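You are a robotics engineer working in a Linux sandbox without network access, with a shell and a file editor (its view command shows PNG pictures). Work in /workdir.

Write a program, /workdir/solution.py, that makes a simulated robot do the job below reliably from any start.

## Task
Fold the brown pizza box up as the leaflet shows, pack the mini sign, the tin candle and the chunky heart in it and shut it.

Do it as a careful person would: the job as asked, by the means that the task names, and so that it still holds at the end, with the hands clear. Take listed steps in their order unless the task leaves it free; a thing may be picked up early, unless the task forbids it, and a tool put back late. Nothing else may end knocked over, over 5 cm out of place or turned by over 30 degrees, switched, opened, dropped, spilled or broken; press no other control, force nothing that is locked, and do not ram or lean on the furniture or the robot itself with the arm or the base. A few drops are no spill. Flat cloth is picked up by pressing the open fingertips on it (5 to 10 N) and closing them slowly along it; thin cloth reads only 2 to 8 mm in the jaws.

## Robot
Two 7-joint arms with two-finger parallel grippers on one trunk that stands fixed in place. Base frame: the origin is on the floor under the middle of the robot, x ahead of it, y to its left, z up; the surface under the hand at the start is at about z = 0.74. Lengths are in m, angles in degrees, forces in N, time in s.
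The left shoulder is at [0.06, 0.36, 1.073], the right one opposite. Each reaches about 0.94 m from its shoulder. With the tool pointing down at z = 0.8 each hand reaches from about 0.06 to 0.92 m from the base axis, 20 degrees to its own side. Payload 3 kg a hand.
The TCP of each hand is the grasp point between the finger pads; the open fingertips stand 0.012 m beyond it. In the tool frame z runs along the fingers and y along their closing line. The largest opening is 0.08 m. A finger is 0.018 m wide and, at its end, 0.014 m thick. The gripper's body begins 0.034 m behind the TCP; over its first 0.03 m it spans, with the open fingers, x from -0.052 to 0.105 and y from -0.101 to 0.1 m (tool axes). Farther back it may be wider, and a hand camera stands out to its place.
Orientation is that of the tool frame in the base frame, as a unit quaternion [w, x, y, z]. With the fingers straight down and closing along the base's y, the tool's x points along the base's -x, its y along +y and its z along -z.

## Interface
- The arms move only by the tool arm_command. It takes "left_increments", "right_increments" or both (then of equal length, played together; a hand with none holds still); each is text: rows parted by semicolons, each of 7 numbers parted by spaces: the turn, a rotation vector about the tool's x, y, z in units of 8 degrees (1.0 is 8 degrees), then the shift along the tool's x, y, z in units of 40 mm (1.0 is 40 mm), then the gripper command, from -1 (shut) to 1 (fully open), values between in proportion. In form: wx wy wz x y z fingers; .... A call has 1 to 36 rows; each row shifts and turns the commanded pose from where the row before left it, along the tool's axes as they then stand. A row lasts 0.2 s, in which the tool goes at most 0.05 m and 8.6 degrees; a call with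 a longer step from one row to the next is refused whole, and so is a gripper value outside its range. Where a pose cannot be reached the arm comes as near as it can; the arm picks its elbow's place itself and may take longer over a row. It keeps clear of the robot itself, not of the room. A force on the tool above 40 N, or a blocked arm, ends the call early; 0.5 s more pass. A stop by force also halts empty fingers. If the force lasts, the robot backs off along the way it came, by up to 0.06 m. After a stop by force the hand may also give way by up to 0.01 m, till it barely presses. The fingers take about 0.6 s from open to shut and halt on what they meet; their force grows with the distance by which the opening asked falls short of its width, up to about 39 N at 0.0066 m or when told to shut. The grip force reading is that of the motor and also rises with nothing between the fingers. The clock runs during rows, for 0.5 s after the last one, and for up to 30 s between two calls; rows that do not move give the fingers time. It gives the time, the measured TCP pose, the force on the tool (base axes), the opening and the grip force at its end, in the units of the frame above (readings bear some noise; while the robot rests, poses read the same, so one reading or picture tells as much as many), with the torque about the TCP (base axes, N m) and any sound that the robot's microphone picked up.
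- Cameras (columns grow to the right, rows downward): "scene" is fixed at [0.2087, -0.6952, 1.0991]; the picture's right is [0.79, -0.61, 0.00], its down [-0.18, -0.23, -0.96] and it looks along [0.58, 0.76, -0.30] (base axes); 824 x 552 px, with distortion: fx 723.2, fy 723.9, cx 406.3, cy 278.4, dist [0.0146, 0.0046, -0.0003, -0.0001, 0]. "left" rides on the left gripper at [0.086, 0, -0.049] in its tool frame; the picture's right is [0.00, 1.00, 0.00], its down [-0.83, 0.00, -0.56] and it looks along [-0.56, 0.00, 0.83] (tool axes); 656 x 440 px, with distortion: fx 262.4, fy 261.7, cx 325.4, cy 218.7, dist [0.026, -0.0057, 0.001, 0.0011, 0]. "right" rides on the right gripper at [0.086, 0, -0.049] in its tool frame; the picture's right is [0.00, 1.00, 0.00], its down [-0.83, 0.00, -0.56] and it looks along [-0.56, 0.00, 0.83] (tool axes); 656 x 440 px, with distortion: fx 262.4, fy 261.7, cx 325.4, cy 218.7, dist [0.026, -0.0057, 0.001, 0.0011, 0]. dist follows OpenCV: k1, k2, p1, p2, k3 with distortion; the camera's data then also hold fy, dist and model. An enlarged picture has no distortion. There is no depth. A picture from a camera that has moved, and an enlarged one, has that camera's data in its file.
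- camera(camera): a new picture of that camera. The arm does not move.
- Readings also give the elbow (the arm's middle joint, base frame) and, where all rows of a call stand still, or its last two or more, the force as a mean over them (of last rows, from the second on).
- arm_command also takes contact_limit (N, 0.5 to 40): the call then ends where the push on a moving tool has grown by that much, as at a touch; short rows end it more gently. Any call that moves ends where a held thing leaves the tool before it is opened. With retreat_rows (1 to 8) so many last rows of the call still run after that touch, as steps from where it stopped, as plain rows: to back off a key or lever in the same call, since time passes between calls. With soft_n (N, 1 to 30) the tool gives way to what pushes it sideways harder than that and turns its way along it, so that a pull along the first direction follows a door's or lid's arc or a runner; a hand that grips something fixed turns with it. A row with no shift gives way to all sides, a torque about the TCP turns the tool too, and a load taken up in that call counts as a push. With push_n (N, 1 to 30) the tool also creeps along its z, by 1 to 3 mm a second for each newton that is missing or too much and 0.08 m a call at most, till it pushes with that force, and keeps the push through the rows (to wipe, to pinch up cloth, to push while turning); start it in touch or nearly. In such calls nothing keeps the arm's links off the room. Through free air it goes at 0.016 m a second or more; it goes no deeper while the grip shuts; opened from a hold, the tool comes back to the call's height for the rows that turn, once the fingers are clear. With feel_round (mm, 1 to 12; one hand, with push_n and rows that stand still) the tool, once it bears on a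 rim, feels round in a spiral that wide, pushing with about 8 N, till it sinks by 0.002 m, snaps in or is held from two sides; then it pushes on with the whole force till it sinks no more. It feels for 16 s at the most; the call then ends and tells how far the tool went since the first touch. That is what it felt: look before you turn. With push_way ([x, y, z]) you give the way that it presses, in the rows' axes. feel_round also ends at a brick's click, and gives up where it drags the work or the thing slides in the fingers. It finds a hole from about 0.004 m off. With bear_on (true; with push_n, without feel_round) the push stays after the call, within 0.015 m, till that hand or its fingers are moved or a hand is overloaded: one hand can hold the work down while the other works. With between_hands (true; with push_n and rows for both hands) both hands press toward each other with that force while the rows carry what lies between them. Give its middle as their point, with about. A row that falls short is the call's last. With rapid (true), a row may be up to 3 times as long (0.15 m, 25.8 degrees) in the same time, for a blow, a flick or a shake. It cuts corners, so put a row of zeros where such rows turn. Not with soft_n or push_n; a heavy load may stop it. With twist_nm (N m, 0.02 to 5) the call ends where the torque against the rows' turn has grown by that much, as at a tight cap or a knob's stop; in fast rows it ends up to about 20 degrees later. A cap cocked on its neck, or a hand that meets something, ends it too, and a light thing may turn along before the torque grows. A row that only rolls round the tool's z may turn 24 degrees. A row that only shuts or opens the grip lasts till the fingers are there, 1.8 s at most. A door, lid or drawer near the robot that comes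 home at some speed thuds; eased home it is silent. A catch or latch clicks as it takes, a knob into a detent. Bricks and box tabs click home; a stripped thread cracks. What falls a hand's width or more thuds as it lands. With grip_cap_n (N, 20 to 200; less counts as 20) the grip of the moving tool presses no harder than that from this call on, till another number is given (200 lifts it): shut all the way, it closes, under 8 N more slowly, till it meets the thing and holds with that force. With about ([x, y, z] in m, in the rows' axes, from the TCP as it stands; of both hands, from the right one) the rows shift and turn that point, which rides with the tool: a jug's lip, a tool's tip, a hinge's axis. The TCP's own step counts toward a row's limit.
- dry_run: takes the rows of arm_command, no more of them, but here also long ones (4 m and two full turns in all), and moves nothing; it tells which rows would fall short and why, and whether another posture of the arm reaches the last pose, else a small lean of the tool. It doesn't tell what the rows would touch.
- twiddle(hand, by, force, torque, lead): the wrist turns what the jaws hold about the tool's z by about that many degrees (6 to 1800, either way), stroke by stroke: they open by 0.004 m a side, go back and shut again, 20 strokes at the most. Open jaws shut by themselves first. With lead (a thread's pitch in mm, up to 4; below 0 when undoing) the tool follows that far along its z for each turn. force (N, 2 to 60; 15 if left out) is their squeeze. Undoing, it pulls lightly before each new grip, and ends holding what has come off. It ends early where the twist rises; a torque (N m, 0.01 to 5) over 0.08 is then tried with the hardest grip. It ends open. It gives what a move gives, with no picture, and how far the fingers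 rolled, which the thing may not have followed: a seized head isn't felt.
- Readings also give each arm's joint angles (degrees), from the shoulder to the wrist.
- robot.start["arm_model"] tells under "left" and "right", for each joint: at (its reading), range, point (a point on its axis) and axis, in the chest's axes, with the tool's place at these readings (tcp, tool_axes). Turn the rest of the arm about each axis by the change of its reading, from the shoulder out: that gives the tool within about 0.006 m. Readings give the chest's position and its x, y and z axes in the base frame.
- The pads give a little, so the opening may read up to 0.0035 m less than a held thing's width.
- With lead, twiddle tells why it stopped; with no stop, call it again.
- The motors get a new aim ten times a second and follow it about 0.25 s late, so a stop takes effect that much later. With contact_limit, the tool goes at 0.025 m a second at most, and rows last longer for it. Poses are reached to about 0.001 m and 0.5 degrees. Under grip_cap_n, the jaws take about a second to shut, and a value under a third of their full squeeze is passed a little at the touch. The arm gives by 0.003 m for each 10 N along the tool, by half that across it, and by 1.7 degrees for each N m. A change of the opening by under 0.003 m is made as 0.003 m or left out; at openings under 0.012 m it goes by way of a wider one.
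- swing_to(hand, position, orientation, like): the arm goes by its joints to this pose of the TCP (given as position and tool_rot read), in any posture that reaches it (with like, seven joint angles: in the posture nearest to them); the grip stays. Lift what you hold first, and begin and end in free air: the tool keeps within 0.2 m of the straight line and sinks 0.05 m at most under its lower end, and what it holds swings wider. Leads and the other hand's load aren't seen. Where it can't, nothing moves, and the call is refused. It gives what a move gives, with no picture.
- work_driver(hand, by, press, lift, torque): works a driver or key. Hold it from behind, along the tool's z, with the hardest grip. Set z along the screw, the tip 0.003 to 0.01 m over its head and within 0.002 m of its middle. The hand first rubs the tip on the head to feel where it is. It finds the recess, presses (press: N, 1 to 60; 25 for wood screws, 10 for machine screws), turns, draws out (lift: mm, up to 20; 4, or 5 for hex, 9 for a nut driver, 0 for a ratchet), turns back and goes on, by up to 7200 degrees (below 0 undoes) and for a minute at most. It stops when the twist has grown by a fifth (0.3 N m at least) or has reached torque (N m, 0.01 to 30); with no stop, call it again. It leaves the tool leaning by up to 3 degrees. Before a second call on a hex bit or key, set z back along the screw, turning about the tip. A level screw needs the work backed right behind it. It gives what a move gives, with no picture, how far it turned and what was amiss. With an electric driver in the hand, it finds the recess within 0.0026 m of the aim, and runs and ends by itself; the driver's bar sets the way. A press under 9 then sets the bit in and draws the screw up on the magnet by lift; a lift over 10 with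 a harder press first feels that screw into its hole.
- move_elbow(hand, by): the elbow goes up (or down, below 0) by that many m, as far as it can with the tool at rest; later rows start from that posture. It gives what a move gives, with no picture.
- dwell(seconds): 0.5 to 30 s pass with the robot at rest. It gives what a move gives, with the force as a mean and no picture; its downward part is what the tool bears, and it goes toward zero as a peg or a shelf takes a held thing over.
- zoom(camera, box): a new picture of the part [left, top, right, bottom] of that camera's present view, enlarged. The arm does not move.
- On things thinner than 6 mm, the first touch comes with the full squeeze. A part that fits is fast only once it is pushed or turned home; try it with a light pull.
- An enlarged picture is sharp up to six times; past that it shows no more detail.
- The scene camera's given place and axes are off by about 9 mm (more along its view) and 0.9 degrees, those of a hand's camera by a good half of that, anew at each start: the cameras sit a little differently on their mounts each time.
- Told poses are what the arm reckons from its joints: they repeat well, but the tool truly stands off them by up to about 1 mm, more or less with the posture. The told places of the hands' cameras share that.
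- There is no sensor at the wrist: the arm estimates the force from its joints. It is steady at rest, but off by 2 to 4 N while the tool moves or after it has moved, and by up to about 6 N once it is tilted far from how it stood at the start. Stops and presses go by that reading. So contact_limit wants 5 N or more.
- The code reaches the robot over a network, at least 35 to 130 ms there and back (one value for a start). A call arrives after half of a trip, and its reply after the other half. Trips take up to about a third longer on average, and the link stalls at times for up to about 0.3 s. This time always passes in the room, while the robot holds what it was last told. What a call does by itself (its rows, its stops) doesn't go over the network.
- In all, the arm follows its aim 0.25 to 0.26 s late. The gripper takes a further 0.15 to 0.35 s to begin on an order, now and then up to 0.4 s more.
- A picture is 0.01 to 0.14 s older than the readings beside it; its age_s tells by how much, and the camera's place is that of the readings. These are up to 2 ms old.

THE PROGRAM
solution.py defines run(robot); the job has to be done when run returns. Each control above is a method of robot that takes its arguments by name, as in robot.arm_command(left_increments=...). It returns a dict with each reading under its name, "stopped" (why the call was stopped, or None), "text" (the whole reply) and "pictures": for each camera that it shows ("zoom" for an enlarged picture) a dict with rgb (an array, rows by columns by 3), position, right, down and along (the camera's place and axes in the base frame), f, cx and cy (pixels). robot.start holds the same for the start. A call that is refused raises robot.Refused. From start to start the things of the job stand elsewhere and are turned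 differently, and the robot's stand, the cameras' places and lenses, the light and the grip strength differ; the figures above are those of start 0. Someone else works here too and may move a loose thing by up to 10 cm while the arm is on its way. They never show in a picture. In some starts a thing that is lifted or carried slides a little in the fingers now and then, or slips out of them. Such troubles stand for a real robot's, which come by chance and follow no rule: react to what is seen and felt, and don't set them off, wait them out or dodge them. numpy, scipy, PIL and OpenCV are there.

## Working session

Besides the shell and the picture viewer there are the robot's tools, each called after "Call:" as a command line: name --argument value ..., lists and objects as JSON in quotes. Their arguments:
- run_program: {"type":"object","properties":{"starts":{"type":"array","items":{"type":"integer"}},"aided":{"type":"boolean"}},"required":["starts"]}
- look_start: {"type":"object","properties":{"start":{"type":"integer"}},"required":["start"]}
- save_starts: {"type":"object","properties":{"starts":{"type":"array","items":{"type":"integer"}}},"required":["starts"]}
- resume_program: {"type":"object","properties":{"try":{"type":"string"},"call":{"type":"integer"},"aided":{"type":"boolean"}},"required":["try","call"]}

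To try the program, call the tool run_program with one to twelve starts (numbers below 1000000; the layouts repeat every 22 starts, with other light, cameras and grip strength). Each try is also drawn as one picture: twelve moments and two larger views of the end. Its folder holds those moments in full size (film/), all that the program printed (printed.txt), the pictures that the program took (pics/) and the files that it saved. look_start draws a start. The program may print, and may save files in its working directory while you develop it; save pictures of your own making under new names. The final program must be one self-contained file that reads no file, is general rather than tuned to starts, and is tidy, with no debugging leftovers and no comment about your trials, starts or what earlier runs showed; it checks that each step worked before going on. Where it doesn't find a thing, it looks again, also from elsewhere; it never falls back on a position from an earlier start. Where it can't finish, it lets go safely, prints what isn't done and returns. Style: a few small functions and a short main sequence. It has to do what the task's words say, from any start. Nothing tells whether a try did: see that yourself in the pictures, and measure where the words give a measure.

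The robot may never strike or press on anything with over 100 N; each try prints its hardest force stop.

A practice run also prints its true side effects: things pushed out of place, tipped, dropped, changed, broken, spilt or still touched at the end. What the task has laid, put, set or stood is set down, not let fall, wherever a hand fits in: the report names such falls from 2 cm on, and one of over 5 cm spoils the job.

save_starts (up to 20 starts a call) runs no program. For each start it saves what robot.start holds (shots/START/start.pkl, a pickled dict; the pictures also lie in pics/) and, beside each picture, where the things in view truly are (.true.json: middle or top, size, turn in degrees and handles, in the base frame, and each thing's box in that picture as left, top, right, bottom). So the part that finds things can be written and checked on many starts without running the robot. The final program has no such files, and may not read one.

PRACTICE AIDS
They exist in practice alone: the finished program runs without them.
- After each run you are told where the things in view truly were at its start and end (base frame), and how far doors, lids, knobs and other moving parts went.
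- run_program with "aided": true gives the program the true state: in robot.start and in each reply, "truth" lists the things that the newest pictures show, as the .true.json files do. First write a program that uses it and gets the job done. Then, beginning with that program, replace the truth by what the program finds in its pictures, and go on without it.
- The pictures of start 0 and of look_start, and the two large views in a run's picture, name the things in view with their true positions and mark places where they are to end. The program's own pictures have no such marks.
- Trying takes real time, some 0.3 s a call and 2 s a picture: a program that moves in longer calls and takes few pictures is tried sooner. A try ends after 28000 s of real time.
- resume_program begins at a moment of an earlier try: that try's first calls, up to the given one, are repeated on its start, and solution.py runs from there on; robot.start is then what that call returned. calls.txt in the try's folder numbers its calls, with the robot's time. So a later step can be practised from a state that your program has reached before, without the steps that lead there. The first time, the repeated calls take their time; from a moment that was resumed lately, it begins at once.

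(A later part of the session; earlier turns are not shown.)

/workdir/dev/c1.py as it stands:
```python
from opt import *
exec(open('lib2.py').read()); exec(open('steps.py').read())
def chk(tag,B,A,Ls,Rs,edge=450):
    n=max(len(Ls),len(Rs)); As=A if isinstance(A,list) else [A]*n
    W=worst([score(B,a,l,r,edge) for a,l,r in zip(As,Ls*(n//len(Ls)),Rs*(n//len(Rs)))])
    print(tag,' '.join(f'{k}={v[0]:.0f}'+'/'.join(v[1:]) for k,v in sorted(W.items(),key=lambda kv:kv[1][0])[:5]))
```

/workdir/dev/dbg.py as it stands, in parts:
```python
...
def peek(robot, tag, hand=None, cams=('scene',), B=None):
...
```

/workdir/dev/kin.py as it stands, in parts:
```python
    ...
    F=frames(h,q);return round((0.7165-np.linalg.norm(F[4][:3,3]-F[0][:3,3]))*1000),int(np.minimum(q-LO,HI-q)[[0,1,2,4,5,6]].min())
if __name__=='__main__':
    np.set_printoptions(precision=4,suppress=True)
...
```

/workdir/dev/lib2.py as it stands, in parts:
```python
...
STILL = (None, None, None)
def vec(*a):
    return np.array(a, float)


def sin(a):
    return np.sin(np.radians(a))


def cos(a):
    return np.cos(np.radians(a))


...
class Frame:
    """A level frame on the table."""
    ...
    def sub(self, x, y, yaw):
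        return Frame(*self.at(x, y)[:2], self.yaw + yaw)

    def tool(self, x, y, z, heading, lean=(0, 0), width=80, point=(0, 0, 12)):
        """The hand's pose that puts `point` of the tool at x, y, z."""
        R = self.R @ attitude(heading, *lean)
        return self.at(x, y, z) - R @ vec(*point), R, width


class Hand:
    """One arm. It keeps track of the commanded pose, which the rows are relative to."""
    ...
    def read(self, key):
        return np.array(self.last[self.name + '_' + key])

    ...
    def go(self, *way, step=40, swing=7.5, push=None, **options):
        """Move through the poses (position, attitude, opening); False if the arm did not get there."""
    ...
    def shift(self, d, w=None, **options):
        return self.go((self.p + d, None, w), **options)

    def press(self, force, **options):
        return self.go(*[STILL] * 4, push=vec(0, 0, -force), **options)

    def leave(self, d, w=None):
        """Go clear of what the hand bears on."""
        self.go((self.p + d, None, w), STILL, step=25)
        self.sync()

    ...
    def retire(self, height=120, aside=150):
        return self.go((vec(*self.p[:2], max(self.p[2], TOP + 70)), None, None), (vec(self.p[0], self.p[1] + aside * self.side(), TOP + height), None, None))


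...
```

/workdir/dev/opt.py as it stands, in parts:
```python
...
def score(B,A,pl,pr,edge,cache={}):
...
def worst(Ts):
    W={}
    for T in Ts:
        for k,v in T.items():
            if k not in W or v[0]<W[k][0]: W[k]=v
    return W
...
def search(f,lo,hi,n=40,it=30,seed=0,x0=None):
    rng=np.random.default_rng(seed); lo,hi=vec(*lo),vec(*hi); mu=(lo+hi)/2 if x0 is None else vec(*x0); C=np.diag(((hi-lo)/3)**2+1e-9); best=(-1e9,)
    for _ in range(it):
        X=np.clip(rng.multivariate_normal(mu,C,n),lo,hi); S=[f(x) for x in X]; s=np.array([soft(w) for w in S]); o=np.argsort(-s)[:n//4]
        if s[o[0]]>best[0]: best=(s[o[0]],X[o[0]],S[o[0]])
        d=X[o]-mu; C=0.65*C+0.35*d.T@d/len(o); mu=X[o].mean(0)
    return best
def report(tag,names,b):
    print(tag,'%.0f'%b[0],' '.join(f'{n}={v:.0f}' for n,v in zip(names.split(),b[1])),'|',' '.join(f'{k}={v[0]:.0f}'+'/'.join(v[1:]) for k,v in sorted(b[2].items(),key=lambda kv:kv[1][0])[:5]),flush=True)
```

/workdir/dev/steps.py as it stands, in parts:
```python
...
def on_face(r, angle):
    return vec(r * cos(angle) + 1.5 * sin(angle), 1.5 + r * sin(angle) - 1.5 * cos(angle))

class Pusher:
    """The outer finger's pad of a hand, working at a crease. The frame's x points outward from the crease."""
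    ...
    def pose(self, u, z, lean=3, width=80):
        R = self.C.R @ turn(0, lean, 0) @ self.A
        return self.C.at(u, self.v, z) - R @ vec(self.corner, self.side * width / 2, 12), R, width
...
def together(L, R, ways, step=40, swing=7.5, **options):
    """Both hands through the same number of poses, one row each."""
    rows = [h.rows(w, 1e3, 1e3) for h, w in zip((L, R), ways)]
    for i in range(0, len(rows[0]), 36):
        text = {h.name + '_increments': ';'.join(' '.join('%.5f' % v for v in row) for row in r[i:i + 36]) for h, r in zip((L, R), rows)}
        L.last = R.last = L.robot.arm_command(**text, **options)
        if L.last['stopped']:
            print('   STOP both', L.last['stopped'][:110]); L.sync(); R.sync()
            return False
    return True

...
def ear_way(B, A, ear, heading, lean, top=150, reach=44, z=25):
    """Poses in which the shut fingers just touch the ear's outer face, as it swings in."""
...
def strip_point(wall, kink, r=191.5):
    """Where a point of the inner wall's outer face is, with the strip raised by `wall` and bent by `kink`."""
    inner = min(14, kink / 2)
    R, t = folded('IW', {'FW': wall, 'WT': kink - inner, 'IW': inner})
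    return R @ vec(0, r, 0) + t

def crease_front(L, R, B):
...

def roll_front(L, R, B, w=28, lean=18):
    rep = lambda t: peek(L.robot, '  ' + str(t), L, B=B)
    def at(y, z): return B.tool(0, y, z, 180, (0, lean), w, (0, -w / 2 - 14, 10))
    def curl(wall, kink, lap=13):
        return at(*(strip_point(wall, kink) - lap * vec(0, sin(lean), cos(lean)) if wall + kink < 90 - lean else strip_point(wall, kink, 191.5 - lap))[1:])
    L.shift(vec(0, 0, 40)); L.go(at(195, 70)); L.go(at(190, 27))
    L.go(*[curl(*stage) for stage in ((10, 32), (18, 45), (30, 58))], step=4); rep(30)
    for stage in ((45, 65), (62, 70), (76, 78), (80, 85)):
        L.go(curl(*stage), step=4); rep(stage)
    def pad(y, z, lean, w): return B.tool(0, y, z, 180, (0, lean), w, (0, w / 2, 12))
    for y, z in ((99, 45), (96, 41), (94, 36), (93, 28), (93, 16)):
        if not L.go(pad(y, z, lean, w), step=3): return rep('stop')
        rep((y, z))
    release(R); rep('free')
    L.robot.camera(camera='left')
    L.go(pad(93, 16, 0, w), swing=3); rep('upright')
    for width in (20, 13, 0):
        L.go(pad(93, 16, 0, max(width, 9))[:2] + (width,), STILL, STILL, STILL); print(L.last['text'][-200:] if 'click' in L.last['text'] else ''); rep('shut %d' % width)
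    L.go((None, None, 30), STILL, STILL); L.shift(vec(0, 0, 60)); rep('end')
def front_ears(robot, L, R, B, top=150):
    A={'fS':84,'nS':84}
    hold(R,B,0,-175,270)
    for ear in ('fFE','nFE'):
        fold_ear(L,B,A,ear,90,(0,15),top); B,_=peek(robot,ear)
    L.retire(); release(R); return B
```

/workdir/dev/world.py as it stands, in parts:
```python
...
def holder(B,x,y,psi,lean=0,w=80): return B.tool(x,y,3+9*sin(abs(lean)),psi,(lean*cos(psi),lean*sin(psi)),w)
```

```bash
cd /workdir && for n in 046 047 048 050 051; do echo == $n; cut -c1-190 runs/${n}_start6/printed.txt | head -14; done
```

```text
== 046
start | fFE=-1 fBE=-1 | 552.3 102.0 -0.3  
  hold [20.3 55.3  3.4] [-7.6  4.  26.5]
hold | fS=70 fFE=-1 | 552.6 102.0 -0.2  | tip [20.2 55.2  3.4] F [-7.6  4.  26.5] w 79.4
  down pad [53.  80.6 -3.5] F [ 1.1 -1.1 -0.8] | fS=70 fFE=-1 | 552.8 101.8 0.0  
  N pad [50.5 80.6 -3.4] F [ 2.4 -1.2 -0.2] | fS=70 fFE=-1 | 552.8 101.8 0.0  
[20.7 55.   3.4] [-7.6  4.  28.8]
  N pad [45.6 81.  -3.4] F [ 5.6 -2.3 -0.4] | fS=70 fFE=-1 | 553.4 101.2 0.2  
[21.1 54.6  3.3] [-5.6  3.1 27.7]
  N pad [42.1 80.8 -3.9] F [ 9.8 -0.  -1.3] | fS=70 fFE=-1 | 555.8 100.8 0.6  
[22.9 54.4  3.2] [-0.4  2.1 26.2]
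  z pad [42.  80.8 -2. ] F [10.  -0.4 -1.3] | fS=70 nS=3 fFE=-1 fBE=-1 | 556.2 100.8 0.6  
  z pad [42.  80.9  1.2] F [ 9.7  0.2 -2.3] | fS=70 nS=4 fFE=-1 fBE=-1 | 556.2 100.8 0.6  
  z pad [41.5 81.   6.5] F [11.  -0.5 -2.9] | fS=70 nS=10 fFE=-1 fBE=-1 | 556.4 100.8 0.8  
  z pad [38.6 81.6 13.8] F [ 9.7  3.1 -2.8] | fS=70 nS=19 fFE=-1 fBE=-1 | 556.8 100.6 1.1  
== 047
start | fFE=-1 fBE=-1 | 552.3 102.0 -0.3  
  hold [20.3 55.3  3.4] [-1.8  1.1 29.3]
  z 0.0 bite [44.3 79.6 -4.2] [ 9.4 -0.6 -1.1]
  lifted pad [35.3 80.5 16.8] F [ 1.3 -1.9 -0.1] | fS=70 fFE=-1 | 555.2 101.4 1.1  
  rest | fS=70 fFE=-1 fBE=-1 | 555.2 101.4 1.1  
  45 pad [29.3 79.1 31.3] F [ 2.4 -0.9 -0.1] | fS=70 fFE=-1 | 555.2 101.4 1.1  
  top pad [-31.1  79.3  27.9] F [-0.5 -1.   0.5] | fS=70 fFE=-1 fBE=-1 | 555.0 101.2 1.1  
near side | fFE=-1 | 554.7 101.0 0.9  
  hold [   0.6 -173.9    2.9] [-3.  -2.6 27.9]
  mid | fS=83 fFE=80 fBE=-1 BW=-1 LID=1 | 554.6 101.4 1.0  | tip [ 56.6 107.2  24.6] F [ 1.5  0.7 -0.9] w 0.0
  top | fS=68 fFE=149 fBE=-1 BW=-1 LID=1 | 554.6 101.4 1.0  | tip [57.9 59.7 24.5] F [ 0.2  1.2 -1.2] w 0.0
fFE | fS=66 fFE=77 fBE=-1 BW=-1 | 554.6 101.4 1.0  
  mid | fFE=77 fBE=-1 BW=-1 | 554.7 101.3 0.9  | tip [-55.7 107.7  24.8] F [ 1. -0. -2.] w 0.0
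  top | fBE=-1 | 554.6 101.3 0.9  | tip [-57.2  60.3  24.5] F [ 0.3  1.6 -1.1] w 0.0
== 048
start | fFE=-1 fBE=-1 | 552.3 102.0 -0.3  
  hold [20.3 55.2  3.4] [-1.2  0.6 28.6]
  45 pad [30.8 81.  21.7] F [ 5.8  2.1 -2.5] | fS=70 nS=43 fFE=-1 | 552.8 101.8 0.0  
  top pad [-30.6  79.9  28.6] F [ 5.8 -1.   7.3] | fS=70 nS=138 fFE=-1 nFE=-7 fBE=-1 nBE=-7 | 553.4 101.6 0.3  
near side | fFE=-1 | 553.3 101.7 0.3  
  hold [   0.2 -174.7    3. ] [-3.8 -2.6 27. ]
  mid | fS=83 fFE=80 fBE=-1 | 553.4 101.6 0.3  | tip [ 56.8 106.7  25. ] F [0.6 1.5 0. ] w 0.0
  top | fS=68 fFE=150 fBE=-1 | 553.4 101.6 0.3  | tip [58.5 59.1 24.7] F [-1.2  0.5 -0.7] w 0.0
fFE | fS=66 fFE=77 fBE=-1 | 553.4 101.6 0.3  
  mid | nS=85 nFE=80 fBE=-1 | 553.4 101.6 0.3  | tip [-55.6 106.4  24.5] F [ 1.5  3.  -0.1] w 0.0
  top | nS=70 nFE=150 fBE=-1 | 553.4 101.6 0.3  | tip [-56.6  59.4  25.3] F [0.9 1.3 0.7] w 0.0
nFE | nS=68 nFE=78 fBE=-1 | 553.4 101.6 0.3  
end | fFE=77 nFE=78 | 553.3 101.7 0.3  
== 050
start | fFE=-1 fBE=-1 | 552.3 102.0 -0.3  
  hold [20.3 55.2  3.4] [-1.2  0.6 28.6]
  45 pad [30.8 81.  21.7] F [ 5.8  2.1 -2.5] | fS=70 nS=43 fFE=-1 | 552.8 101.8 0.0  
  top pad [-28.8  79.8  30.4] F [ 3.7 -2.4  5.9] | fS=70 nS=134 fFE=-1 fBE=-1 | 553.4 101.6 0.3  
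  152 pad [-33.4  79.5  27.6] F [ 3.6  0.2 11.4] | fS=70 nS=140 fFE=-1 nFE=-6 fBE=-1 nBE=-6 | 555.6 102.0 0.5  
  162 pad [-35.9  79.5  24.7] F [ 7.7  0.8 18.1] | fS=70 nS=145 fFE=-1 nFE=-16 fBE=-1 nBE=-16 | 556.2 102.4 0.5  
  172 pad [-38.3  79.1  22.4] F [ 9.2  1.  27.2] | fS=70 nS=149 fFE=-1 nFE=-27 fBE=-1 nBE=-27 | 556.6 102.4 0.3  
  180 pad [-39.8  78.9  20.1] F [ 8.   2.  33.9] | fS=70 nS=153 fFE=-1 nFE=-40 fBE=-1 nBE=-41 | 556.8 102.6 0.5  
near side | fFE=-1 nFE=-20 nBE=-20 | 562.7 102.7 0.9  
== 051
start |  | 553.4 99.2 -1.5  
  hold [-29.5 -30.3   6. ] [-4.3 -1.7 28.7]
  z 0.9 bite [47.6 71.1  1.1] [14.2 -1.4  5. ]
  lifted pad [42.3 73.9 16.4] F [14.7  3.1 -2.4] | fS=19 | 551.4 100.6 -0.3  
  45 pad [29.9 70.4 28.9] F [ 1.2 -0.7 -1.1] | fS=4 | 551.4 100.6 -0.3  
  top pad [-33.3  69.9  23. ] F [1.7 0.4 1. ] | fS=4 | 551.4 100.6 -0.3  
  crush pad [-38.6  69.7   5. ] F [ 1.2 -0.9 28.2] | fS=4 | 551.4 100.6 -0.3  
far side |  | 550.7 100.3 -0.3  
  hold [20.9 55.   3.4] [-1.9  2.3 28.6]
  45 pad [30.6 80.8 22. ] F [ 8.5  1.  -1.9] | fS=4 nS=42 | 551.8 99.8 0.0  
  top pad [-31.5  79.5  28. ] F [6.2 0.4 8.9] | fS=4 nS=140 nFE=-9 nBE=-9 | 552.4 99.4 0.3  
  crush pad [-38.9  79.5  16.8] F [ 4.  -0.3 15.1] | fS=4 nS=159 nFE=-70 nBE=-69 | 552.4 99.4 0.3  
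near side | nFE=-32 nBE=-32 | 552.3 99.3 0.3  
  hold [  -0.4 -175.2    2.9] [-2.1 -2.3 28.2]
```

```bash
cd /workdir && ls runs/051_start6 | head; cut -c1-170 runs/051_start6/printed.txt | sed -n '14,24p'; awk '{print $1":"$4}' runs/052_start6/calls.txt | sed -n '20,44p' | sed 's/arm_command/a/' | tr '\n' ' '
```

```text
calls.txt
film
film.png
pics
printed.txt
solution.py
  hold [  -0.4 -175.2    2.9] [-2.1 -2.3 28.2]
  mid | fS=4 nBE=-32 | 552.4 99.4 0.3  | tip [ 52.3 116.1  25.7] F [ 1.5  1.5 -2.8] w 0.0
  top | fS=4 nBE=-32 | 552.4 99.6 0.3  | tip [50.4 59.  25.5] F [0.1 0.5 0. ] w 0.0
fFE | nBE=-32 | 552.3 99.7 0.3  
  mid | nS=86 nFE=68 nBE=-32 | 552.4 99.6 0.3  | tip [-54.  117.2  25. ] F [-0.3  0.6 -2.8] w 0.0
  top | nS=80 nFE=148 nBE=-32 | 552.4 99.6 0.3  | tip [-52.   59.4  26.1] F [ 2.1  0.1 -1. ] w 0.0
nFE | nS=78 nFE=77 nBE=-32 | 552.4 99.6 0.3  
  hold [  0.4 -55.2   2.9] [-4.2 -4.1 28.3]
  z 1.2 bite [101.4   0.1   1. ] [6.6 0.9 8.6]
  lifted pad [99.  -0.2 18.1] F [ 9.9  0.  -1.4] | fS=4 nS=78 nFE=77 nBE=-32 FW=5 WT=5 IW=5 | 552.4 99.8 0.2  
  45 pad [69.8 -1.3 68.1] F [ 3.6 -1.3 -0.4] | fS=4 nS=78 nFE=77 nBE=-32 FW=28 WT=21 IW=13 | 552.4 99.6 0.3  
20:a 21:a 22:camera 23:camera 24:a 25:a 26:a 27:a 28:a 29:a 30:a 31:a 32:a 33:camera 34:a 35:a 36:a 37:a 38:a 39:camera 40:a 41:camera 42:a 43:a 44:a 
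```

```bash
cd /workdir/dev && python3 - <<'E'
s=open('steps.py').read()
new='''def nudge(R, B, s, y=-45):
    def at(x, z): return B.tool(s * (x + 14), y, z, 270, (0, -8), 0)
    R.go(at(112, 75), at(112, 34)); R.go(at(87.5, 34), STILL, step=5)
    peek(R.robot, '  pushed', R, B=B)
    R.go(at(95, 34), step=3); R.go(at(112, 34), at(112, 75))

def roll_front(L, R, B, w=28, lean=18):
    rep = lambda t: peek(L.robot, '  ' + str(t), L, B=B)
    def at(y, z): return B.tool(0, y, z, 180, (0, lean), w, (0, -w / 2 - 14, 10))
    def curl(wall, kink, lap=13):
        return at(*(strip_point(wall, kink) - lap * vec(0, sin(lean), cos(lean)) if wall + kink < 90 - lean else strip_point(wall, kink, 191.5 - lap))[1:])
    L.shift(vec(0, 0, 40)); L.go(at(195, 70)); L.go(at(190, 27))
    L.go(*[curl(*stage) for stage in ((10, 32), (18, 45), (30, 58), (45, 65), (62, 70), (76, 78), (80, 85))], step=4); rep('over')
    R.leave(vec(0, 0, 75)); rep('free')
    for s in (-1, 1):
        nudge(R, B, s); rep('nudged')
    R.retire()
    def pad(y, z, lean, w): return B.tool(0, y, z, 180, (0, lean), w, (0, w / 2, 12))
    for y, z in ((99, 44), (96, 40), (94, 35), (93, 28), (93, 16)):
        if not L.go(pad(y, z, lean, w), step=3): return rep('stop')
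        rep((y, z))
    L.go(pad(93, 16, 0, w), swing=3); rep('upright')
    for width in (20, 13, 0):
        L.go(pad(93, 16, 0, max(width, 9))[:2] + (width,), STILL, STILL, STILL); print(L.last['text'][-200:] if 'click' in L.last['text'] else ''); rep('shut %d' % width)
    L.go((None, None, 30), STILL, STILL); L.shift(vec(0, 0, 60)); rep('end')

'''
s=s[:s.index('def roll_front')]+new+s[s.index('def front_ears'):]
open('steps.py','w').write(s)
E
./mk <<'E'
def run(robot):
    L, R = Hand(robot, 'left'), Hand(robot, 'right')
    L.w = R.w = 80
    B, A = peek(robot, 'begin')
    crease_front(L, R, B)
    roll_front(L, R, B)
E
cat > c3.py <<'E'
from c1 import *
for edge in (450,560):
  B=Frame(edge+100,100,0); A={'fS':85,'nS':85,'fFE':85,'nFE':85}
  for x in (-126,-101,0,101,126):
      chk((edge,x),B,A,[B.tool(0,89.5,55.4,180,(0,18),28)],[B.tool(x,-45,34 if x else 75,270,(0,-8),0)],edge)
E
python3 c3.py
```

```text
(450, -126) arms=37body/body rcard=52body/nS lcard=94body/nFE rjoint=120 ltable=136
(450, -101) arms=30wrist5/wrist6b rcard=52body/nS lcard=94body/nFE rjoint=125 ltable=136
(450, 0) arms=8wrist5/wrist5 lcard=94body/nFE rreach=125 rcard=134body/nS ltable=136
(450, 101) arms=4wrist5/wrist5 rcard=52body/fS rreach=64 rleaf=77 lcard=94body/nFE
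(450, 126) arms=16wrist5/wrist5 rreach=49 rcard=52body/fS rleaf=52 lcard=94body/nFE
(560, -126) arms=37body/body rcard=52body/nS lcard=94body/nFE rreach=129 lreach=130
(560, -101) arms=37body/body rcard=54cam/nBE lcard=94body/nFE rreach=116 lreach=130
(560, 0) arms=-9wrist5/wrist5 rreach=63 lcard=94body/nFE rjoint=128 lreach=130
(560, 101) rreach=-1 arms=14wrist5/wrist5 rcard=52body/fS rjoint=52 rleaf=77
(560, 126) rreach=-57 arms=25wrist5/wrist5 rcard=56body/fS rjoint=58 rleaf=72
```

```bash
cd /workdir/dev && sed -i 's/def nudge(R, B, s, y=-45)/def nudge(R, B, s, y=-60)/' steps.py && sed -i 's/def nudge(R, B, s, y=-45)/def nudge(R, B, s, y=-60)/' ../solution.py && grep -n "def nudge" ../solution.py
```

```text
339:def nudge(R, B, s, y=-60):
```

Call:
resume_program --try "052_start6" --call 84 --aided true

```text
start 6: the program ran to its end; ended at 208 s after 60 calls; force stops 0; side effects: none; picture: runs/059_start6/film.png
truly, at the start (base frame, m): brown pizza box middle [0.574, 0.095, 0.741], turned -177.0 degrees; mini sign middle [0.618, -0.327, 0.751], turned -92.0 degrees; brown pizza box inside top [0.574, 0.094, 0.743], turned -177.0 degrees; tin candle middle [0.844, -0.317, 0.756], turned -105.0 degrees; chunky heart middle [0.659, 0.348, 0.75], turned 83.0 degrees; brown pizza box front wall middle [0.567, 0.211, 0.741], turned to -0.0 degrees (shut 90.0, open 0.0); brown pizza box wall top middle [0.566, 0.238, 0.741], turned to -0.0 degrees (shut 90.0, open 0.0); brown pizza box inner wall middle [0.564, 0.265, 0.741], turned to 0.0 degrees (shut 90.0, open 0.0); brown pizza box left front ear middle [0.678, 0.219, 0.741], turned to -0.0 degrees (shut 90.0, open 0.0); brown pizza box left side middle [0.684, 0.102, 0.741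], turned to 0.0 degrees (shut 90.0, open 0.0); brown pizza box right front ear middle [0.457, 0.206, 0.741], turned to -0.0 degrees (shut 90.0, open 0.0); brown pizza box right lid wing middle [0.486, -0.139, 0.741], turned to 0.0 degrees (shut 90.0, open 0.0); brown pizza box right side middle [0.463, 0.089, 0.741], turned to -0.0 degrees (shut 90.0, open 0.0); brown pizza box lid flap middle [0.593, -0.236, 0.741], turned to 0.0 degrees (shut 90.0, open 0.0); brown pizza box lid middle [0.587, -0.131, 0.741], turned to 0.0 degrees (shut 90.0, open 0.0); brown pizza box back wall middle [0.58, -0.02, 0.741], turned to -0.0 degrees (shut 90.0, open 0.0)
truly, at the end (base frame, m): brown pizza box middle [0.551, 0.103, 0.742], turned -179.0 degrees; mini sign middle [0.618, -0.327, 0.751], turned -92.0 degrees; brown pizza box inside top [0.551, 0.101, 0.743], turned -179.0 degrees; tin candle middle [0.844, -0.317, 0.756], turned -105.0 degrees; chunky heart middle [0.659, 0.348, 0.75], turned 83.0 degrees; brown pizza box wall top middle [0.55, 0.191, 0.79], turned to 77.0 degrees (shut 90.0, open 0.0); brown pizza box inner wall middle [0.55, 0.187, 0.767], turned to 102.0 degrees (shut 90.0, open 0.0); brown pizza box front wall middle [0.55, 0.194, 0.766], turned to 89.6 degrees (shut 90.0, open 0.0); brown pizza box right front ear middle [0.492, 0.19, 0.766], turned to 89.6 degrees (shut 90.0, open 0.0); brown pizza box left front ear middle [0.608, 0.192, 0.766], turned to 89.6 degrees (shut 90.0, open 0.0); brown pizza box left lid wing middle [0.655, -0.126, 0.742], turned to 0.2 degrees (shut 90.0, open 0.0); brown pizza box right side middle [0.464, 0.102, 0.766], turned to 88.5 degrees (shut 90.0, open 0.0); brown pizza box left side middle [0.638, 0.104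, 0.766], turned to 88.5 degrees (shut 90.0, open 0.0); brown pizza box left back ear middle [0.646, -0.011, 0.765], turned to -13.0 degrees (shut 90.0, open 0.0); brown pizza box lid middle [0.554, -0.124, 0.741], turned to 0.1 degrees (shut 90.0, open 0.0); brown pizza box back wall middle [0.553, -0.013, 0.742], turned to -0.1 degrees (shut 90.0, open 0.0)
truly, parts that move: brown pizza box front wall turns from 90 (shut) to 0 (open) degrees: -0 at the start, -0 to 89.9 on the way, 89.6 at the end; brown pizza box wall top turns from 90 (shut) to 0 (open) degrees: -0 at the start, -0 to 98.4 on the way, 77 at the end; brown pizza box inner wall turns from 90 (shut) to 0 (open) degrees: 0 at the start, 0 to 108 on the way, 102 at the end; brown pizza box left front ear turns from 90 (shut) to 0 (open) degrees: -0 at the start, -0 to 109.6 on the way, 89.6 at the end; brown pizza box left side turns from 90 (shut) to 0 (open) degrees: 0 at the start, 0 to 91.5 on the way, 88.5 at the end; brown pizza box right front ear turns from 90 (shut) to 0 (open) degrees: -0 at the start, -0 to 108.8 on the way, 89.6 at the end; brown pizza box right lid wing turns from 90 (shut) to 0 (open) degrees: 0 at the start, 0 to 0.6 on the way, 0.5 at the end; brown pizza box right side turns from 90 (shut) to 0 (open) degrees: -0 at the start, -0 to 91.6 on the way, 88.5 at the end
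begin | fFE=75 nFE=76 nBE=-11 | 551.0 100.3 0.6  
  hold [  0.  -61.3   2.9] [-4.1 -1.9 27.4]
  bite [101.1   0.9   0.9] [11.8  1.   8.2]
  bite [100.4  -0.3   0.9] [ 9.5  2.  10.6]
  rest pad [101.1   0.4  46.4] F [-2.  -0.2 -0.1] | fS=74 nS=73 fBE=-13 FW=8 WT=24 IW=1 | 551.4 100.0 0.8  
  over | fS=75 nS=75 fFE=107 nFE=108 FW=80 WT=72 IW=11 | 551.6 100.2 0.8  | tip [ 0.8 90.3 54.7] F [ 0.4  0.5 12. ] w 28.6
  free | WT=72 | 551.6 100.2 0.8  | tip [ 0.8 90.3 54.7] F [ 0.4  0.5 12. ] w 28.6
  pushed | fS=77 nS=88 fFE=109 nFE=89 WT=75 IW=10 | 551.6 100.2 0.8  | tip [-102.2  -60.1   34.4] F [-1.5  0.6  0.8] w 0.0
  nudged | nS=85 | 551.6 100.2 0.8  | tip [ 0.8 90.3 54.7] F [ 0.4  0.5 12. ] w 28.6
  pushed | fS=90 fFE=89 FW=79 WT=79 | 551.4 100.2 0.8  | tip [101.5 -59.9  35. ] F [0.8 0.1 0.9] w 0.0
  nudged | fS=86 | 551.4 100.2 0.8  | tip [ 0.8 90.3 54.7] F [ 0.4  0.5 12. ] w 28.6
  (99, 44) | nS=86 fFE=93 nFE=93 FW=83 WT=81 | 551.4 100.2 0.8  | tip [ 0.6 86.3 49.9] F [0.9 1.  6.2] w 28.4
  (96, 40) | fS=89 nS=89 fFE=94 nFE=94 FW=86 WT=89 | 551.4 100.2 0.8  | tip [ 0.7 83.6 45.7] F [1.5 1.2 7. ] w 28.4
  (94, 35) | fS=91 nS=91 FW=89 WT=97 | 551.4 100.2 0.8  | tip [ 0.8 81.3 41.1] F [2.5 0.1 6. ] w 28.4
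  (93, 28) | fFE=93 nFE=93 WT=98 IW=26 | 551.4 100.2 0.8  | tip [ 0.1 79.8 33.7] F [ 1.9 -1.2  7.2] w 28.6
  (93, 16) | fFE=91 nFE=91 IW=45 | 551.4 100.2 0.8  | tip [ 0.1 79.4 20.9] F [-0.2 -0.9  4.7] w 28.8
  upright | fFE=90 nFE=90 IW=53 | 550.8 101.4 0.8  | tip [-0.4 79.7 15.4] F [3.  0.9 2. ] w 28.6

  shut 20 | WT=97 IW=62 | 551.2 101.8 0.6  | tip [-0.  83.6 15.4] F [ 2.7 -1.6  2.6] w 22.5

  shut 13 | fS=89 nS=89 WT=82 IW=83 | 551.4 103.8 0.8  | tip [ 0.1 87.2 16. ] F [ 1.2 -2.7  1.5] w 18.4

  shut 0 | FW=90 WT=72 IW=108 | 551.4 101.8 0.5  | tip [ 0.7 89.7 16.3] F [ 0.4 -2.6  5.5] w 9.0
  end | WT=77 IW=102 | 551.2 102.8 0.6  | tip [-0.6 89.7 75. ] F [ 0.6 -0.6 -1.1] w 30.1
```

```bash
cd /workdir; tail -12 runs/059_start6/calls.txt; ls runs/059_start6/film; python3 -c "
from PIL import Image
im=Image.open('runs/059_start6/film.png'); print(im.size)"
```

```text
133 197.0 s camera
134 198.8 s arm_command
135 199.0 s camera
136 200.4 s arm_command
137 200.5 s camera
138 202.4 s arm_command
139 202.5 s camera
140 203.9 s arm_command
141 204.1 s camera
142 206.7 s arm_command
143 207.7 s arm_command
144 207.8 s camera
00_125s.png
01_137s.png
02_157s.png
03_171s.png
04_174s.png
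05_181s.png
06_192s.png
07_194s.png
08_197s.png
09_200s.png
10_204s.png
11_208s.png
(1280, 1000)
```

View /workdir/runs/059_start6/film.png

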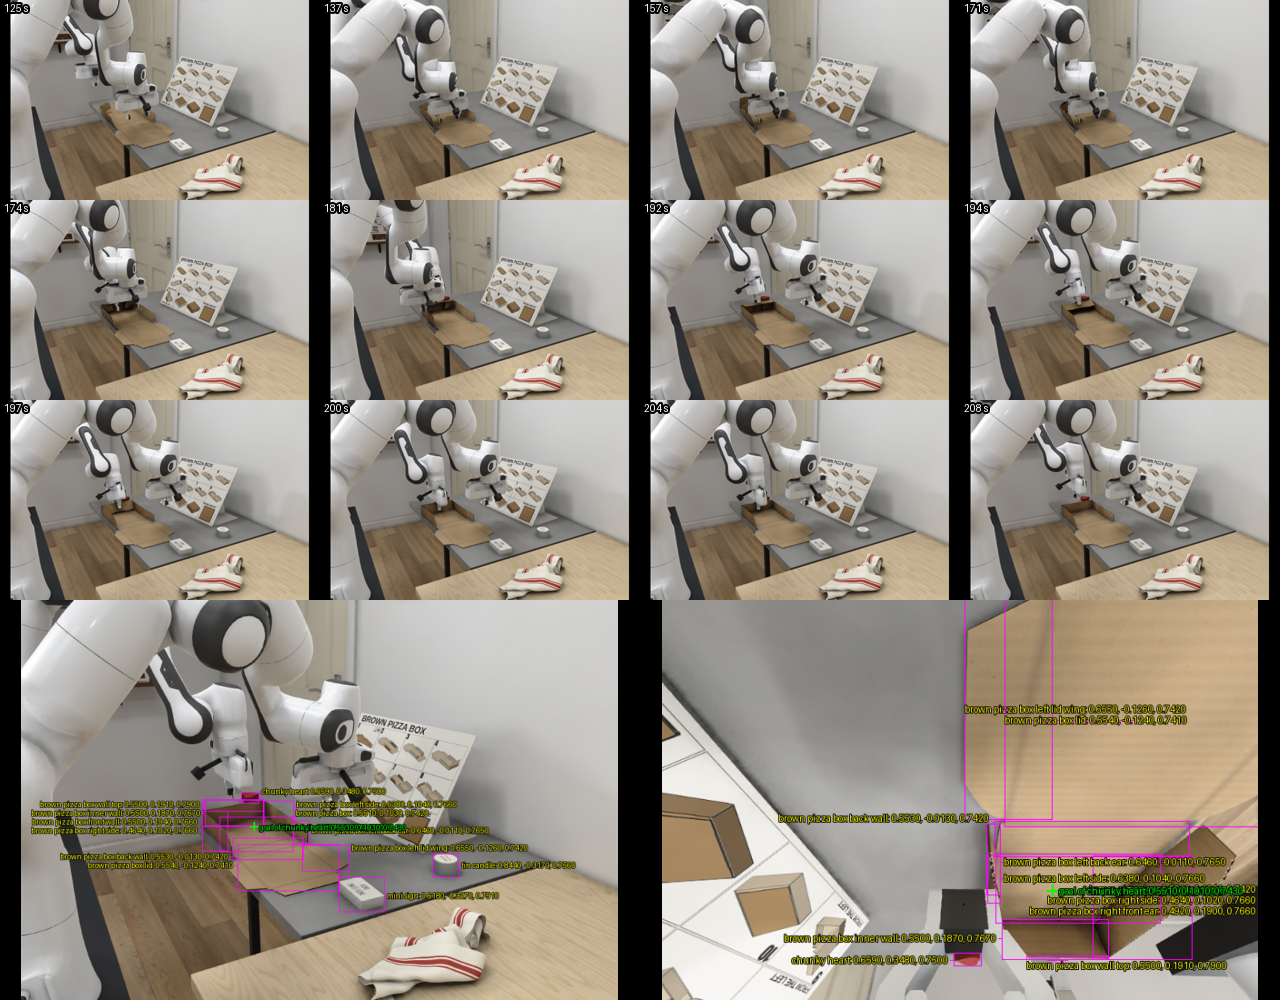

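```bash
cd /workdir/dev && ./mk <<'E'
def run(robot):
    L, R = Hand(robot, 'left'), Hand(robot, 'right')
    B = Frame(551.2, 102.8, 0.6)
    rep = lambda t: peek(L.robot, '  ' + str(t), L, B=B)
    L.go((None, None, 0), STILL, STILL, STILL); print(L.last['text']); print(list(L.last)); rep('shut')
    L.go((None, None, 30), STILL, STILL); L.shift(vec(0, 0, 60)); rep('open')
    L.go(B.tool(0, 86, 58, 180, (0, 0), 0), STILL)
    for f in (5, 12, 20):
        L.press(f); print([l for l in L.last['text'].split('\n') if 'ound' in l or 'click' in l]); rep(f)
    L.leave(vec(0, 0, 30)); rep('end')
    L.go(B.tool(-30, 30, 90, 270-40, (0, 0), 80)); robot.camera(camera='left')
E
```

```text
(no output)
```

Call:
resume_program --try "059_start6" --call 139 --aided true

```text
start 6: the program ran to its end; ended at 217 s after 16 calls; force stops 0; side effects: none; picture: runs/060_start6/film.png
truly, at the start (base frame, m): brown pizza box middle [0.574, 0.095, 0.741], turned -177.0 degrees; mini sign middle [0.618, -0.327, 0.751], turned -92.0 degrees; brown pizza box inside top [0.574, 0.094, 0.743], turned -177.0 degrees; tin candle middle [0.844, -0.317, 0.756], turned -105.0 degrees; chunky heart middle [0.659, 0.348, 0.75], turned 83.0 degrees; brown pizza box front wall middle [0.567, 0.211, 0.741], turned to -0.0 degrees (shut 90.0, open 0.0); brown pizza box wall top middle [0.566, 0.238, 0.741], turned to -0.0 degrees (shut 90.0, open 0.0); brown pizza box inner wall middle [0.564, 0.265, 0.741], turned to 0.0 degrees (shut 90.0, open 0.0); brown pizza box left front ear middle [0.678, 0.219, 0.741], turned to -0.0 degrees (shut 90.0, open 0.0); brown pizza box left side middle [0.684, 0.102, 0.741], turned to 0.0 degrees (shut 90.0, open 0.0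); brown pizza box right front ear middle [0.457, 0.206, 0.741], turned to -0.0 degrees (shut 90.0, open 0.0); brown pizza box right lid wing middle [0.486, -0.139, 0.741], turned to 0.0 degrees (shut 90.0, open 0.0); brown pizza box right side middle [0.463, 0.089, 0.741], turned to -0.0 degrees (shut 90.0, open 0.0); brown pizza box lid flap middle [0.593, -0.236, 0.741], turned to 0.0 degrees (shut 90.0, open 0.0); brown pizza box lid middle [0.587, -0.131, 0.741], turned to 0.0 degrees (shut 90.0, open 0.0); brown pizza box back wall middle [0.58, -0.02, 0.741], turned to -0.0 degrees (shut 90.0, open 0.0)
truly, at the end (base frame, m): brown pizza box middle [0.551, 0.101, 0.742], turned -179.0 degrees; mini sign middle [0.618, -0.327, 0.751], turned -92.0 degrees; brown pizza box inside top [0.551, 0.099, 0.743], turned -179.0 degrees; tin candle middle [0.844, -0.317, 0.756], turned -105.0 degrees; chunky heart middle [0.659, 0.348, 0.75], turned 83.0 degrees; brown pizza box wall top middle [0.55, 0.189, 0.79], turned to 86.8 degrees (shut 90.0, open 0.0); brown pizza box inner wall middle [0.55, 0.185, 0.766], turned to 92.3 degrees (shut 90.0, open 0.0); brown pizza box right front ear middle [0.492, 0.188, 0.766], turned to 89.6 degrees (shut 90.0, open 0.0); brown pizza box right side middle [0.464, 0.099, 0.766], turned to 89.1 degrees (shut 90.0, open 0.0); brown pizza box front wall middle [0.55, 0.192, 0.766], turned to 89.4 degrees (shut 90.0, open 0.0); brown pizza box left lid wing middle [0.655, -0.128, 0.742], turned to 0.2 degrees (shut 90.0, open 0.0); brown pizza box left back ear middle [0.646, -0.013, 0.765], turned to -13.0 degrees (shut 90.0, open 0.0); brown pizza box left side middle [0.638, 0.102, 0.766], turned to 89.1 degrees (shut 90.0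, open 0.0); brown pizza box lid middle [0.554, -0.126, 0.741], turned to 0.0 degrees (shut 90.0, open 0.0); brown pizza box right back ear middle [0.461, -0.015, 0.765], turned to -10.5 degrees (shut 90.0, open 0.0); brown pizza box back wall middle [0.553, -0.015, 0.742], turned to -0.0 degrees (shut 90.0, open 0.0)
truly, parts that move: brown pizza box front wall turns from 90 (shut) to 0 (open) degrees: -0 at the start, -0 to 90.3 on the way, 89.4 at the end; brown pizza box wall top turns from 90 (shut) to 0 (open) degrees: -0 at the start, -0 to 98.4 on the way, 86.8 at the end; brown pizza box inner wall turns from 90 (shut) to 0 (open) degrees: 0 at the start, 0 to 108.4 on the way, 92.3 at the end; brown pizza box left front ear turns from 90 (shut) to 0 (open) degrees: -0 at the start, -0 to 109.6 on the way, 89.6 at the end; brown pizza box left side turns from 90 (shut) to 0 (open) degrees: 0 at the start, 0 to 91.5 on the way, 89.1 at the end; brown pizza box right front ear turns from 90 (shut) to 0 (open) degrees: -0 at the start, -0 to 108.8 on the way, 89.6 at the end; brown pizza box right lid wing turns from 90 (shut) to 0 (open) degrees: 0 at the start, 0 to 0.6 on the way, 0.5 at the end; brown pizza box right side turns from 90 (shut) to 0 (open) degrees: -0 at the start, -0 to 91.6 on the way, 89.1 at the end
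time: 204.6
left_position: [0.5503, 0.1881, 0.7684]
left_tool_rot: [-0.001, -0.006, 1.0, -0.001]
left_wrist_force: [-0.5, -2.5, 3.3]
left_mean force: [0.21, -1.73, 4.03]
left_torque: [0.4, -0.13, 0.08]
left_width: 0.009
left_finger_force: 39.5
left_joint angles: [15.9, 29.0, 2.8, 131.4, -3.7, 19.7, 22.5]
left_elbow: [0.2759, 0.2941, 1.3091]
right_position: [0.6774, -0.1092, 0.8605]
right_tool_rot: [-0.052, 0.709, -0.701, -0.05]
right_wrist_force: [-0.6, 1.2, -0.5]
right_mean force: [-0.44, 1.16, -0.56]
right_torque: [-0.11, -0.07, -0.06]
right_width: 0.0
right_finger_force: 30.6
right_joint angles: [-10.0, 40.4, 34.2, 102.2, -20.5, 42.0, -58.6]
right_elbow: [0.321, -0.3589, 1.2689]
left joints allow a turn about the tool's z of: [270.0, -140.0]
chest position: [-0.0001, 0.0, 1.073]
chest axes: [[1.0, 0.0, 0.0001], [0.0, 1.0, 0.0], [-0.0001, 0.0, 1.0]]
['stopped', 'text', 'time', 'left_position', 'left_tool_rot', 'left_wrist_force', 'left_mean force', 'left_torque', 'left_width', 'left_finger_force', 'left_joint angles', 'left_elbow', 'right_position', 'right_tool_rot', 'right_wrist_force', 'right_mean force', 'right_torque', 'right_width', 'right_finger_force', 'right_joint angles', 'right_elbow', "left joints allow a turn about the tool's z of", 'chest position', 'chest axes', 'truth', 'pictures']
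  shut | fS=88 nS=88 fFE=90 nFE=90 fBE=-13 FW=90 WT=72 IW=108 | 551.4 100.0 0.8  | tip [-0.  85.3 16.4] F [-0.5 -2.5  3.3] w 9.0
  open | WT=76 IW=102 | 551.4 100.8 0.8  | tip [-1.3 84.2 74.7] F [ 1.3 -0.2 -2.2] w 30.1
['heard: click, click']
  5 | WT=81 IW=98 | 551.4 100.8 0.8  | tip [-0.2 86.1 52.3] F [-1.3  0.6  6.5] w 0.0
[]
  12 | nFE=90 | 551.4 100.8 0.8  | tip [-0.2 85.3 52. ] F [-3.   0.8 11.2] w 0.0
[]
  20 | WT=86 IW=93 | 551.4 100.8 0.8  | tip [-0.1 85.  51.5] F [-5.7 -0.1 19.7] w 0.0
  end | nFE=90 | 551.4 100.6 1.0  | tip [-0.2 85.8 72.8] F [ 0.7 -2.1 -1.6] w 0.0
```

```bash
cd /workdir/dev && cat > c3.py <<'E'
from c1 import *
class FH:
    def __init__(s): pass
A0={'fS':89,'nS':89,'fFE':90,'nFE':90,'FW':90,'WT':90,'IW':90}
def pusher_way(B,crease,v,heading,lean,length,top,lean0=3,lean_top=22,width_top=45,w0=80,lap0=4):
    P=Pusher(None,crease,v,heading,lean); out=[]
    for a in (0,30,60,90,120,150,top):
        l, width = np.interp(a, (40, 135), (lean0, lean_top)), np.interp(a, (45, 100), (w0, width_top))
        lap = np.interp(a, (35, 70), (lap0, 8))
        u, z = on_face(length, a) - lap * vec(sin(l), cos(l)) if a < 90 - l else on_face(length - lap, a)
        out.append(P.pose(u, max(z,1) if lean0<10 else z, l, width))
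    return out,(0,30,60,90,120,150,top)
if __name__=='__main__':
 for edge in (450,560):
  B=Frame(edge+100,100,0)
  for ear in ('fBE','nBE'):
      w=ear_way(B,A0,ear,270,(0,-15))
      chk((edge,ear),B,[{**A0,ear:a} for a in (0,*np.linspace(0,150,17))],[B.tool(0,86,52,90)],w,edge)
  A={**A0,'fBE':76,'nBE':76}
  w,a=pusher_way(B,B.sub(82,0,0),-271,270,18,40.3,172)
  chk((edge,'fW'),B,[{**A,'fW':x} for x in a],[holder(B,-20,-203,141,22,60)],w,edge)
  w,a=pusher_way(B,B.sub(-82,0,180),270,90,10,40.3,172,20,lap0=12)
  chk((edge,'nW'),B,[{**A,'fW':85,'nW':x} for x in a],[holder(B,18,-167,88,22,65)],w,edge)
  for h in ((0,-185,90,20,80),(0,-185,90,10,80),(0,-178,90,22,80)):
    w,a=pusher_way(B,B.sub(0,-312.5,-90),0,270,0,39.2,172,7,22,30,30)
    chk((edge,'flap',h),B,[{**A,'fW':85,'nW':85,'FLAP':x} for x in a],[holder(B,*h)],w,edge)
E
python3 c3.py
```

```text
(450, 'fBE') arms=13wrist5/wrist5 rcard=28body/fBE rleaf=40 rreach=69 lcard=94body/WT
(450, 'nBE') arms=3wrist5/wrist5 rcard=28body/nBE lcard=94body/WT rtable=98 rjoint=102
(450, 'fW') arms=13block/body lcard=24body/fBE rtable=26 ltable=32 rcard=58body/fW
(450, 'nW') rjoint=15 lcard=26cam/base ltable=32 arms=32wrist5/wrist6b rtable=36
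(450, 'flap', (0, -185, 90, 20, 80)) arms=-30wrist5/wrist5 lcard=30body/nW rtable=36 rcard=38cam/nW ltable=40
(450, 'flap', (0, -185, 90, 10, 80)) arms=-24block/body lcard=20body/fW rtable=36 rcard=38cam/nW ltable=78
(450, 'flap', (0, -178, 90, 22, 80)) arms=-23wrist5/wrist5 lcard=26cam/base ltable=32 rtable=36 rcard=38cam/nW
(560, 'fBE') rreach=0 arms=8wrist5/wrist5 rcard=28body/fBE rleaf=40 rjoint=60
(560, 'nBE') arms=4wrist5/wrist5 rcard=28body/nBE lcard=94body/WT rtable=98 rreach=100
(560, 'fW') arms=13block/body lcard=24body/fBE rtable=26 ltable=32 rreach=48
(560, 'nW') lcard=24body/nBE arms=29wrist5/wrist5 ltable=32 rtable=35 rjoint=48
(560, 'flap', (0, -185, 90, 20, 80)) arms=-25wrist5/wrist5 lcard=30body/nW rtable=36 rcard=38cam/nW ltable=40
(560, 'flap', (0, -185, 90, 10, 80)) arms=-24block/body lcard=22body/nW rtable=36 rcard=38cam/nW lreach=48
(560, 'flap', (0, -178, 90, 22, 80)) arms=-26wrist5/wrist5 lcard=26cam/base ltable=32 rtable=36 rcard=38cam/nW
```

```bash
cd /workdir/dev && cat > c4.py <<'E'
from c3 import *
A={**A0,'fBE':76,'nBE':76,'fW':85,'nW':85}
def way(B,v,lat,l0,w):
    P=Pusher(None,B.sub(0,-312.5,-90),v,270,lat); out=[]
    for a,l in ((0,l0),(35,l0+3),(70,22),(110,24),(172,22)):
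        u,z=on_face(39.2,a)-4*vec(sin(l),cos(l)) if a<90-l else on_face(31,a)
        out.append((a,P.pose(u,max(z,1),l,w)))
    return out
def f(x):
    T=[]
    for edge in (450,560):
        B=Frame(edge+100,100,0); h=holder(B,x[0],x[1],x[2],x[3],80)
        T+=[score(B,{**A,'FLAP':a},h,p,edge) for a,p in way(B,x[4],x[5],x[6],30)]
    W=worst(T); W['off']=(45-abs(x[0]+0*x[4]-x[4])*0.7,)
    return W
for seed in (0,1):
  report('flap','hx hy psi lean v lat l0',search(f,(-35,-195,30,0,-35,-15,6),(35,-178,150,24,35,15,10),n=30,it=14,seed=seed))
E
timeout 550 python3 c4.py
```

```text
flap 3 hx=-35 hy=-179 psi=85 lean=21 v=21 lat=-9 l0=9 | arms=5block/body off=6 lcard=20cam/nBE rtable=29 ltable=38
flap 4 hx=-35 hy=-178 psi=88 lean=23 v=21 lat=-14 l0=6 | off=6 arms=10block/body lcard=20cam/nBE rcard=22block/fW rtable=24
```

```bash
cd /workdir/dev && cat > c4.py <<'E'
from c3 import *
A={**A0,'fBE':76,'nBE':76,'fW':85,'nW':85}
def way(B,v,lat,l0,w):
    P=Pusher(None,B.sub(0,-312.5,-90),v,270,lat); out=[]
    for a,l in ((0,l0),(35,l0+6),(60,22),(90,26),(120,26),(172,22)):
        u,z=on_face(39.2,a)-4*vec(sin(l),cos(l)) if a<90-l else on_face(31,a)
        out.append((a,P.pose(u,max(z,1),l,w)))
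    return out
for edge in (450,560):
  B=Frame(edge+100,100,0)
  for h,v,lat in (((0,-178,90,22,80),0,0),((-15,-178,88,22,80),15,-10),((-15,-178,88,22,80),15,-18),((15,-178,88,22,80),-15,12)):
    print(edge,h,v,lat,[ (a,)+score(B,{**A,'FLAP':a},holder(B,*h),p,edge)['arms'][:2] for a,p in way(B,v,lat,7,30)])
E
timeout 550 python3 c4.py
```

```text
450 (0, -178, 90, 22, 80) 0 0 [(0, 2, 'wrist5'), (35, -7, 'wrist5'), (60, 18, 'wrist5'), (90, 29, 'wrist5'), (120, 16, 'wrist5'), (172, -23, 'wrist5')]
450 (-15, -178, 88, 22, 80) 15 -10 [(0, 6, 'wrist5'), (35, 10, 'wrist5'), (60, 38, 'wrist5'), (90, 42, 'block'), (120, 26, 'block'), (172, -5, 'block')]
450 (-15, -178, 88, 22, 80) 15 -18 [(0, 15, 'wrist5'), (35, 27, 'wrist5'), (60, 51, 'block'), (90, 44, 'block'), (120, 28, 'block'), (172, -2, 'block')]
450 (15, -178, 88, 22, 80) -15 12 [(0, 27, 'wrist5'), (35, -20, 'wrist5'), (60, 32, 'wrist5'), (90, 38, 'wrist5'), (120, 22, 'wrist5'), (172, -18, 'wrist5')]
560 (0, -178, 90, 22, 80) 0 0 [(0, 19, 'wrist5'), (35, 14, 'wrist5'), (60, 28, 'wrist5'), (90, 29, 'wrist5'), (120, 14, 'wrist5'), (172, -25, 'wrist5')]
560 (-15, -178, 88, 22, 80) 15 -10 [(0, 23, 'wrist5'), (35, 29, 'wrist5'), (60, 50, 'block'), (90, 42, 'block'), (120, 26, 'block'), (172, -5, 'block')]
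560 (-15, -178, 88, 22, 80) 15 -18 [(0, 32, 'wrist5'), (35, 41, 'block'), (60, 51, 'block'), (90, 44, 'block'), (120, 28, 'block'), (172, -2, 'block')]
560 (15, -178, 88, 22, 80) -15 12 [(0, 25, 'wrist5'), (35, 2, 'wrist5'), (60, 18, 'wrist5'), (90, 21, 'wrist5'), (120, 5, 'wrist5'), (172, -35, 'wrist5')]
```

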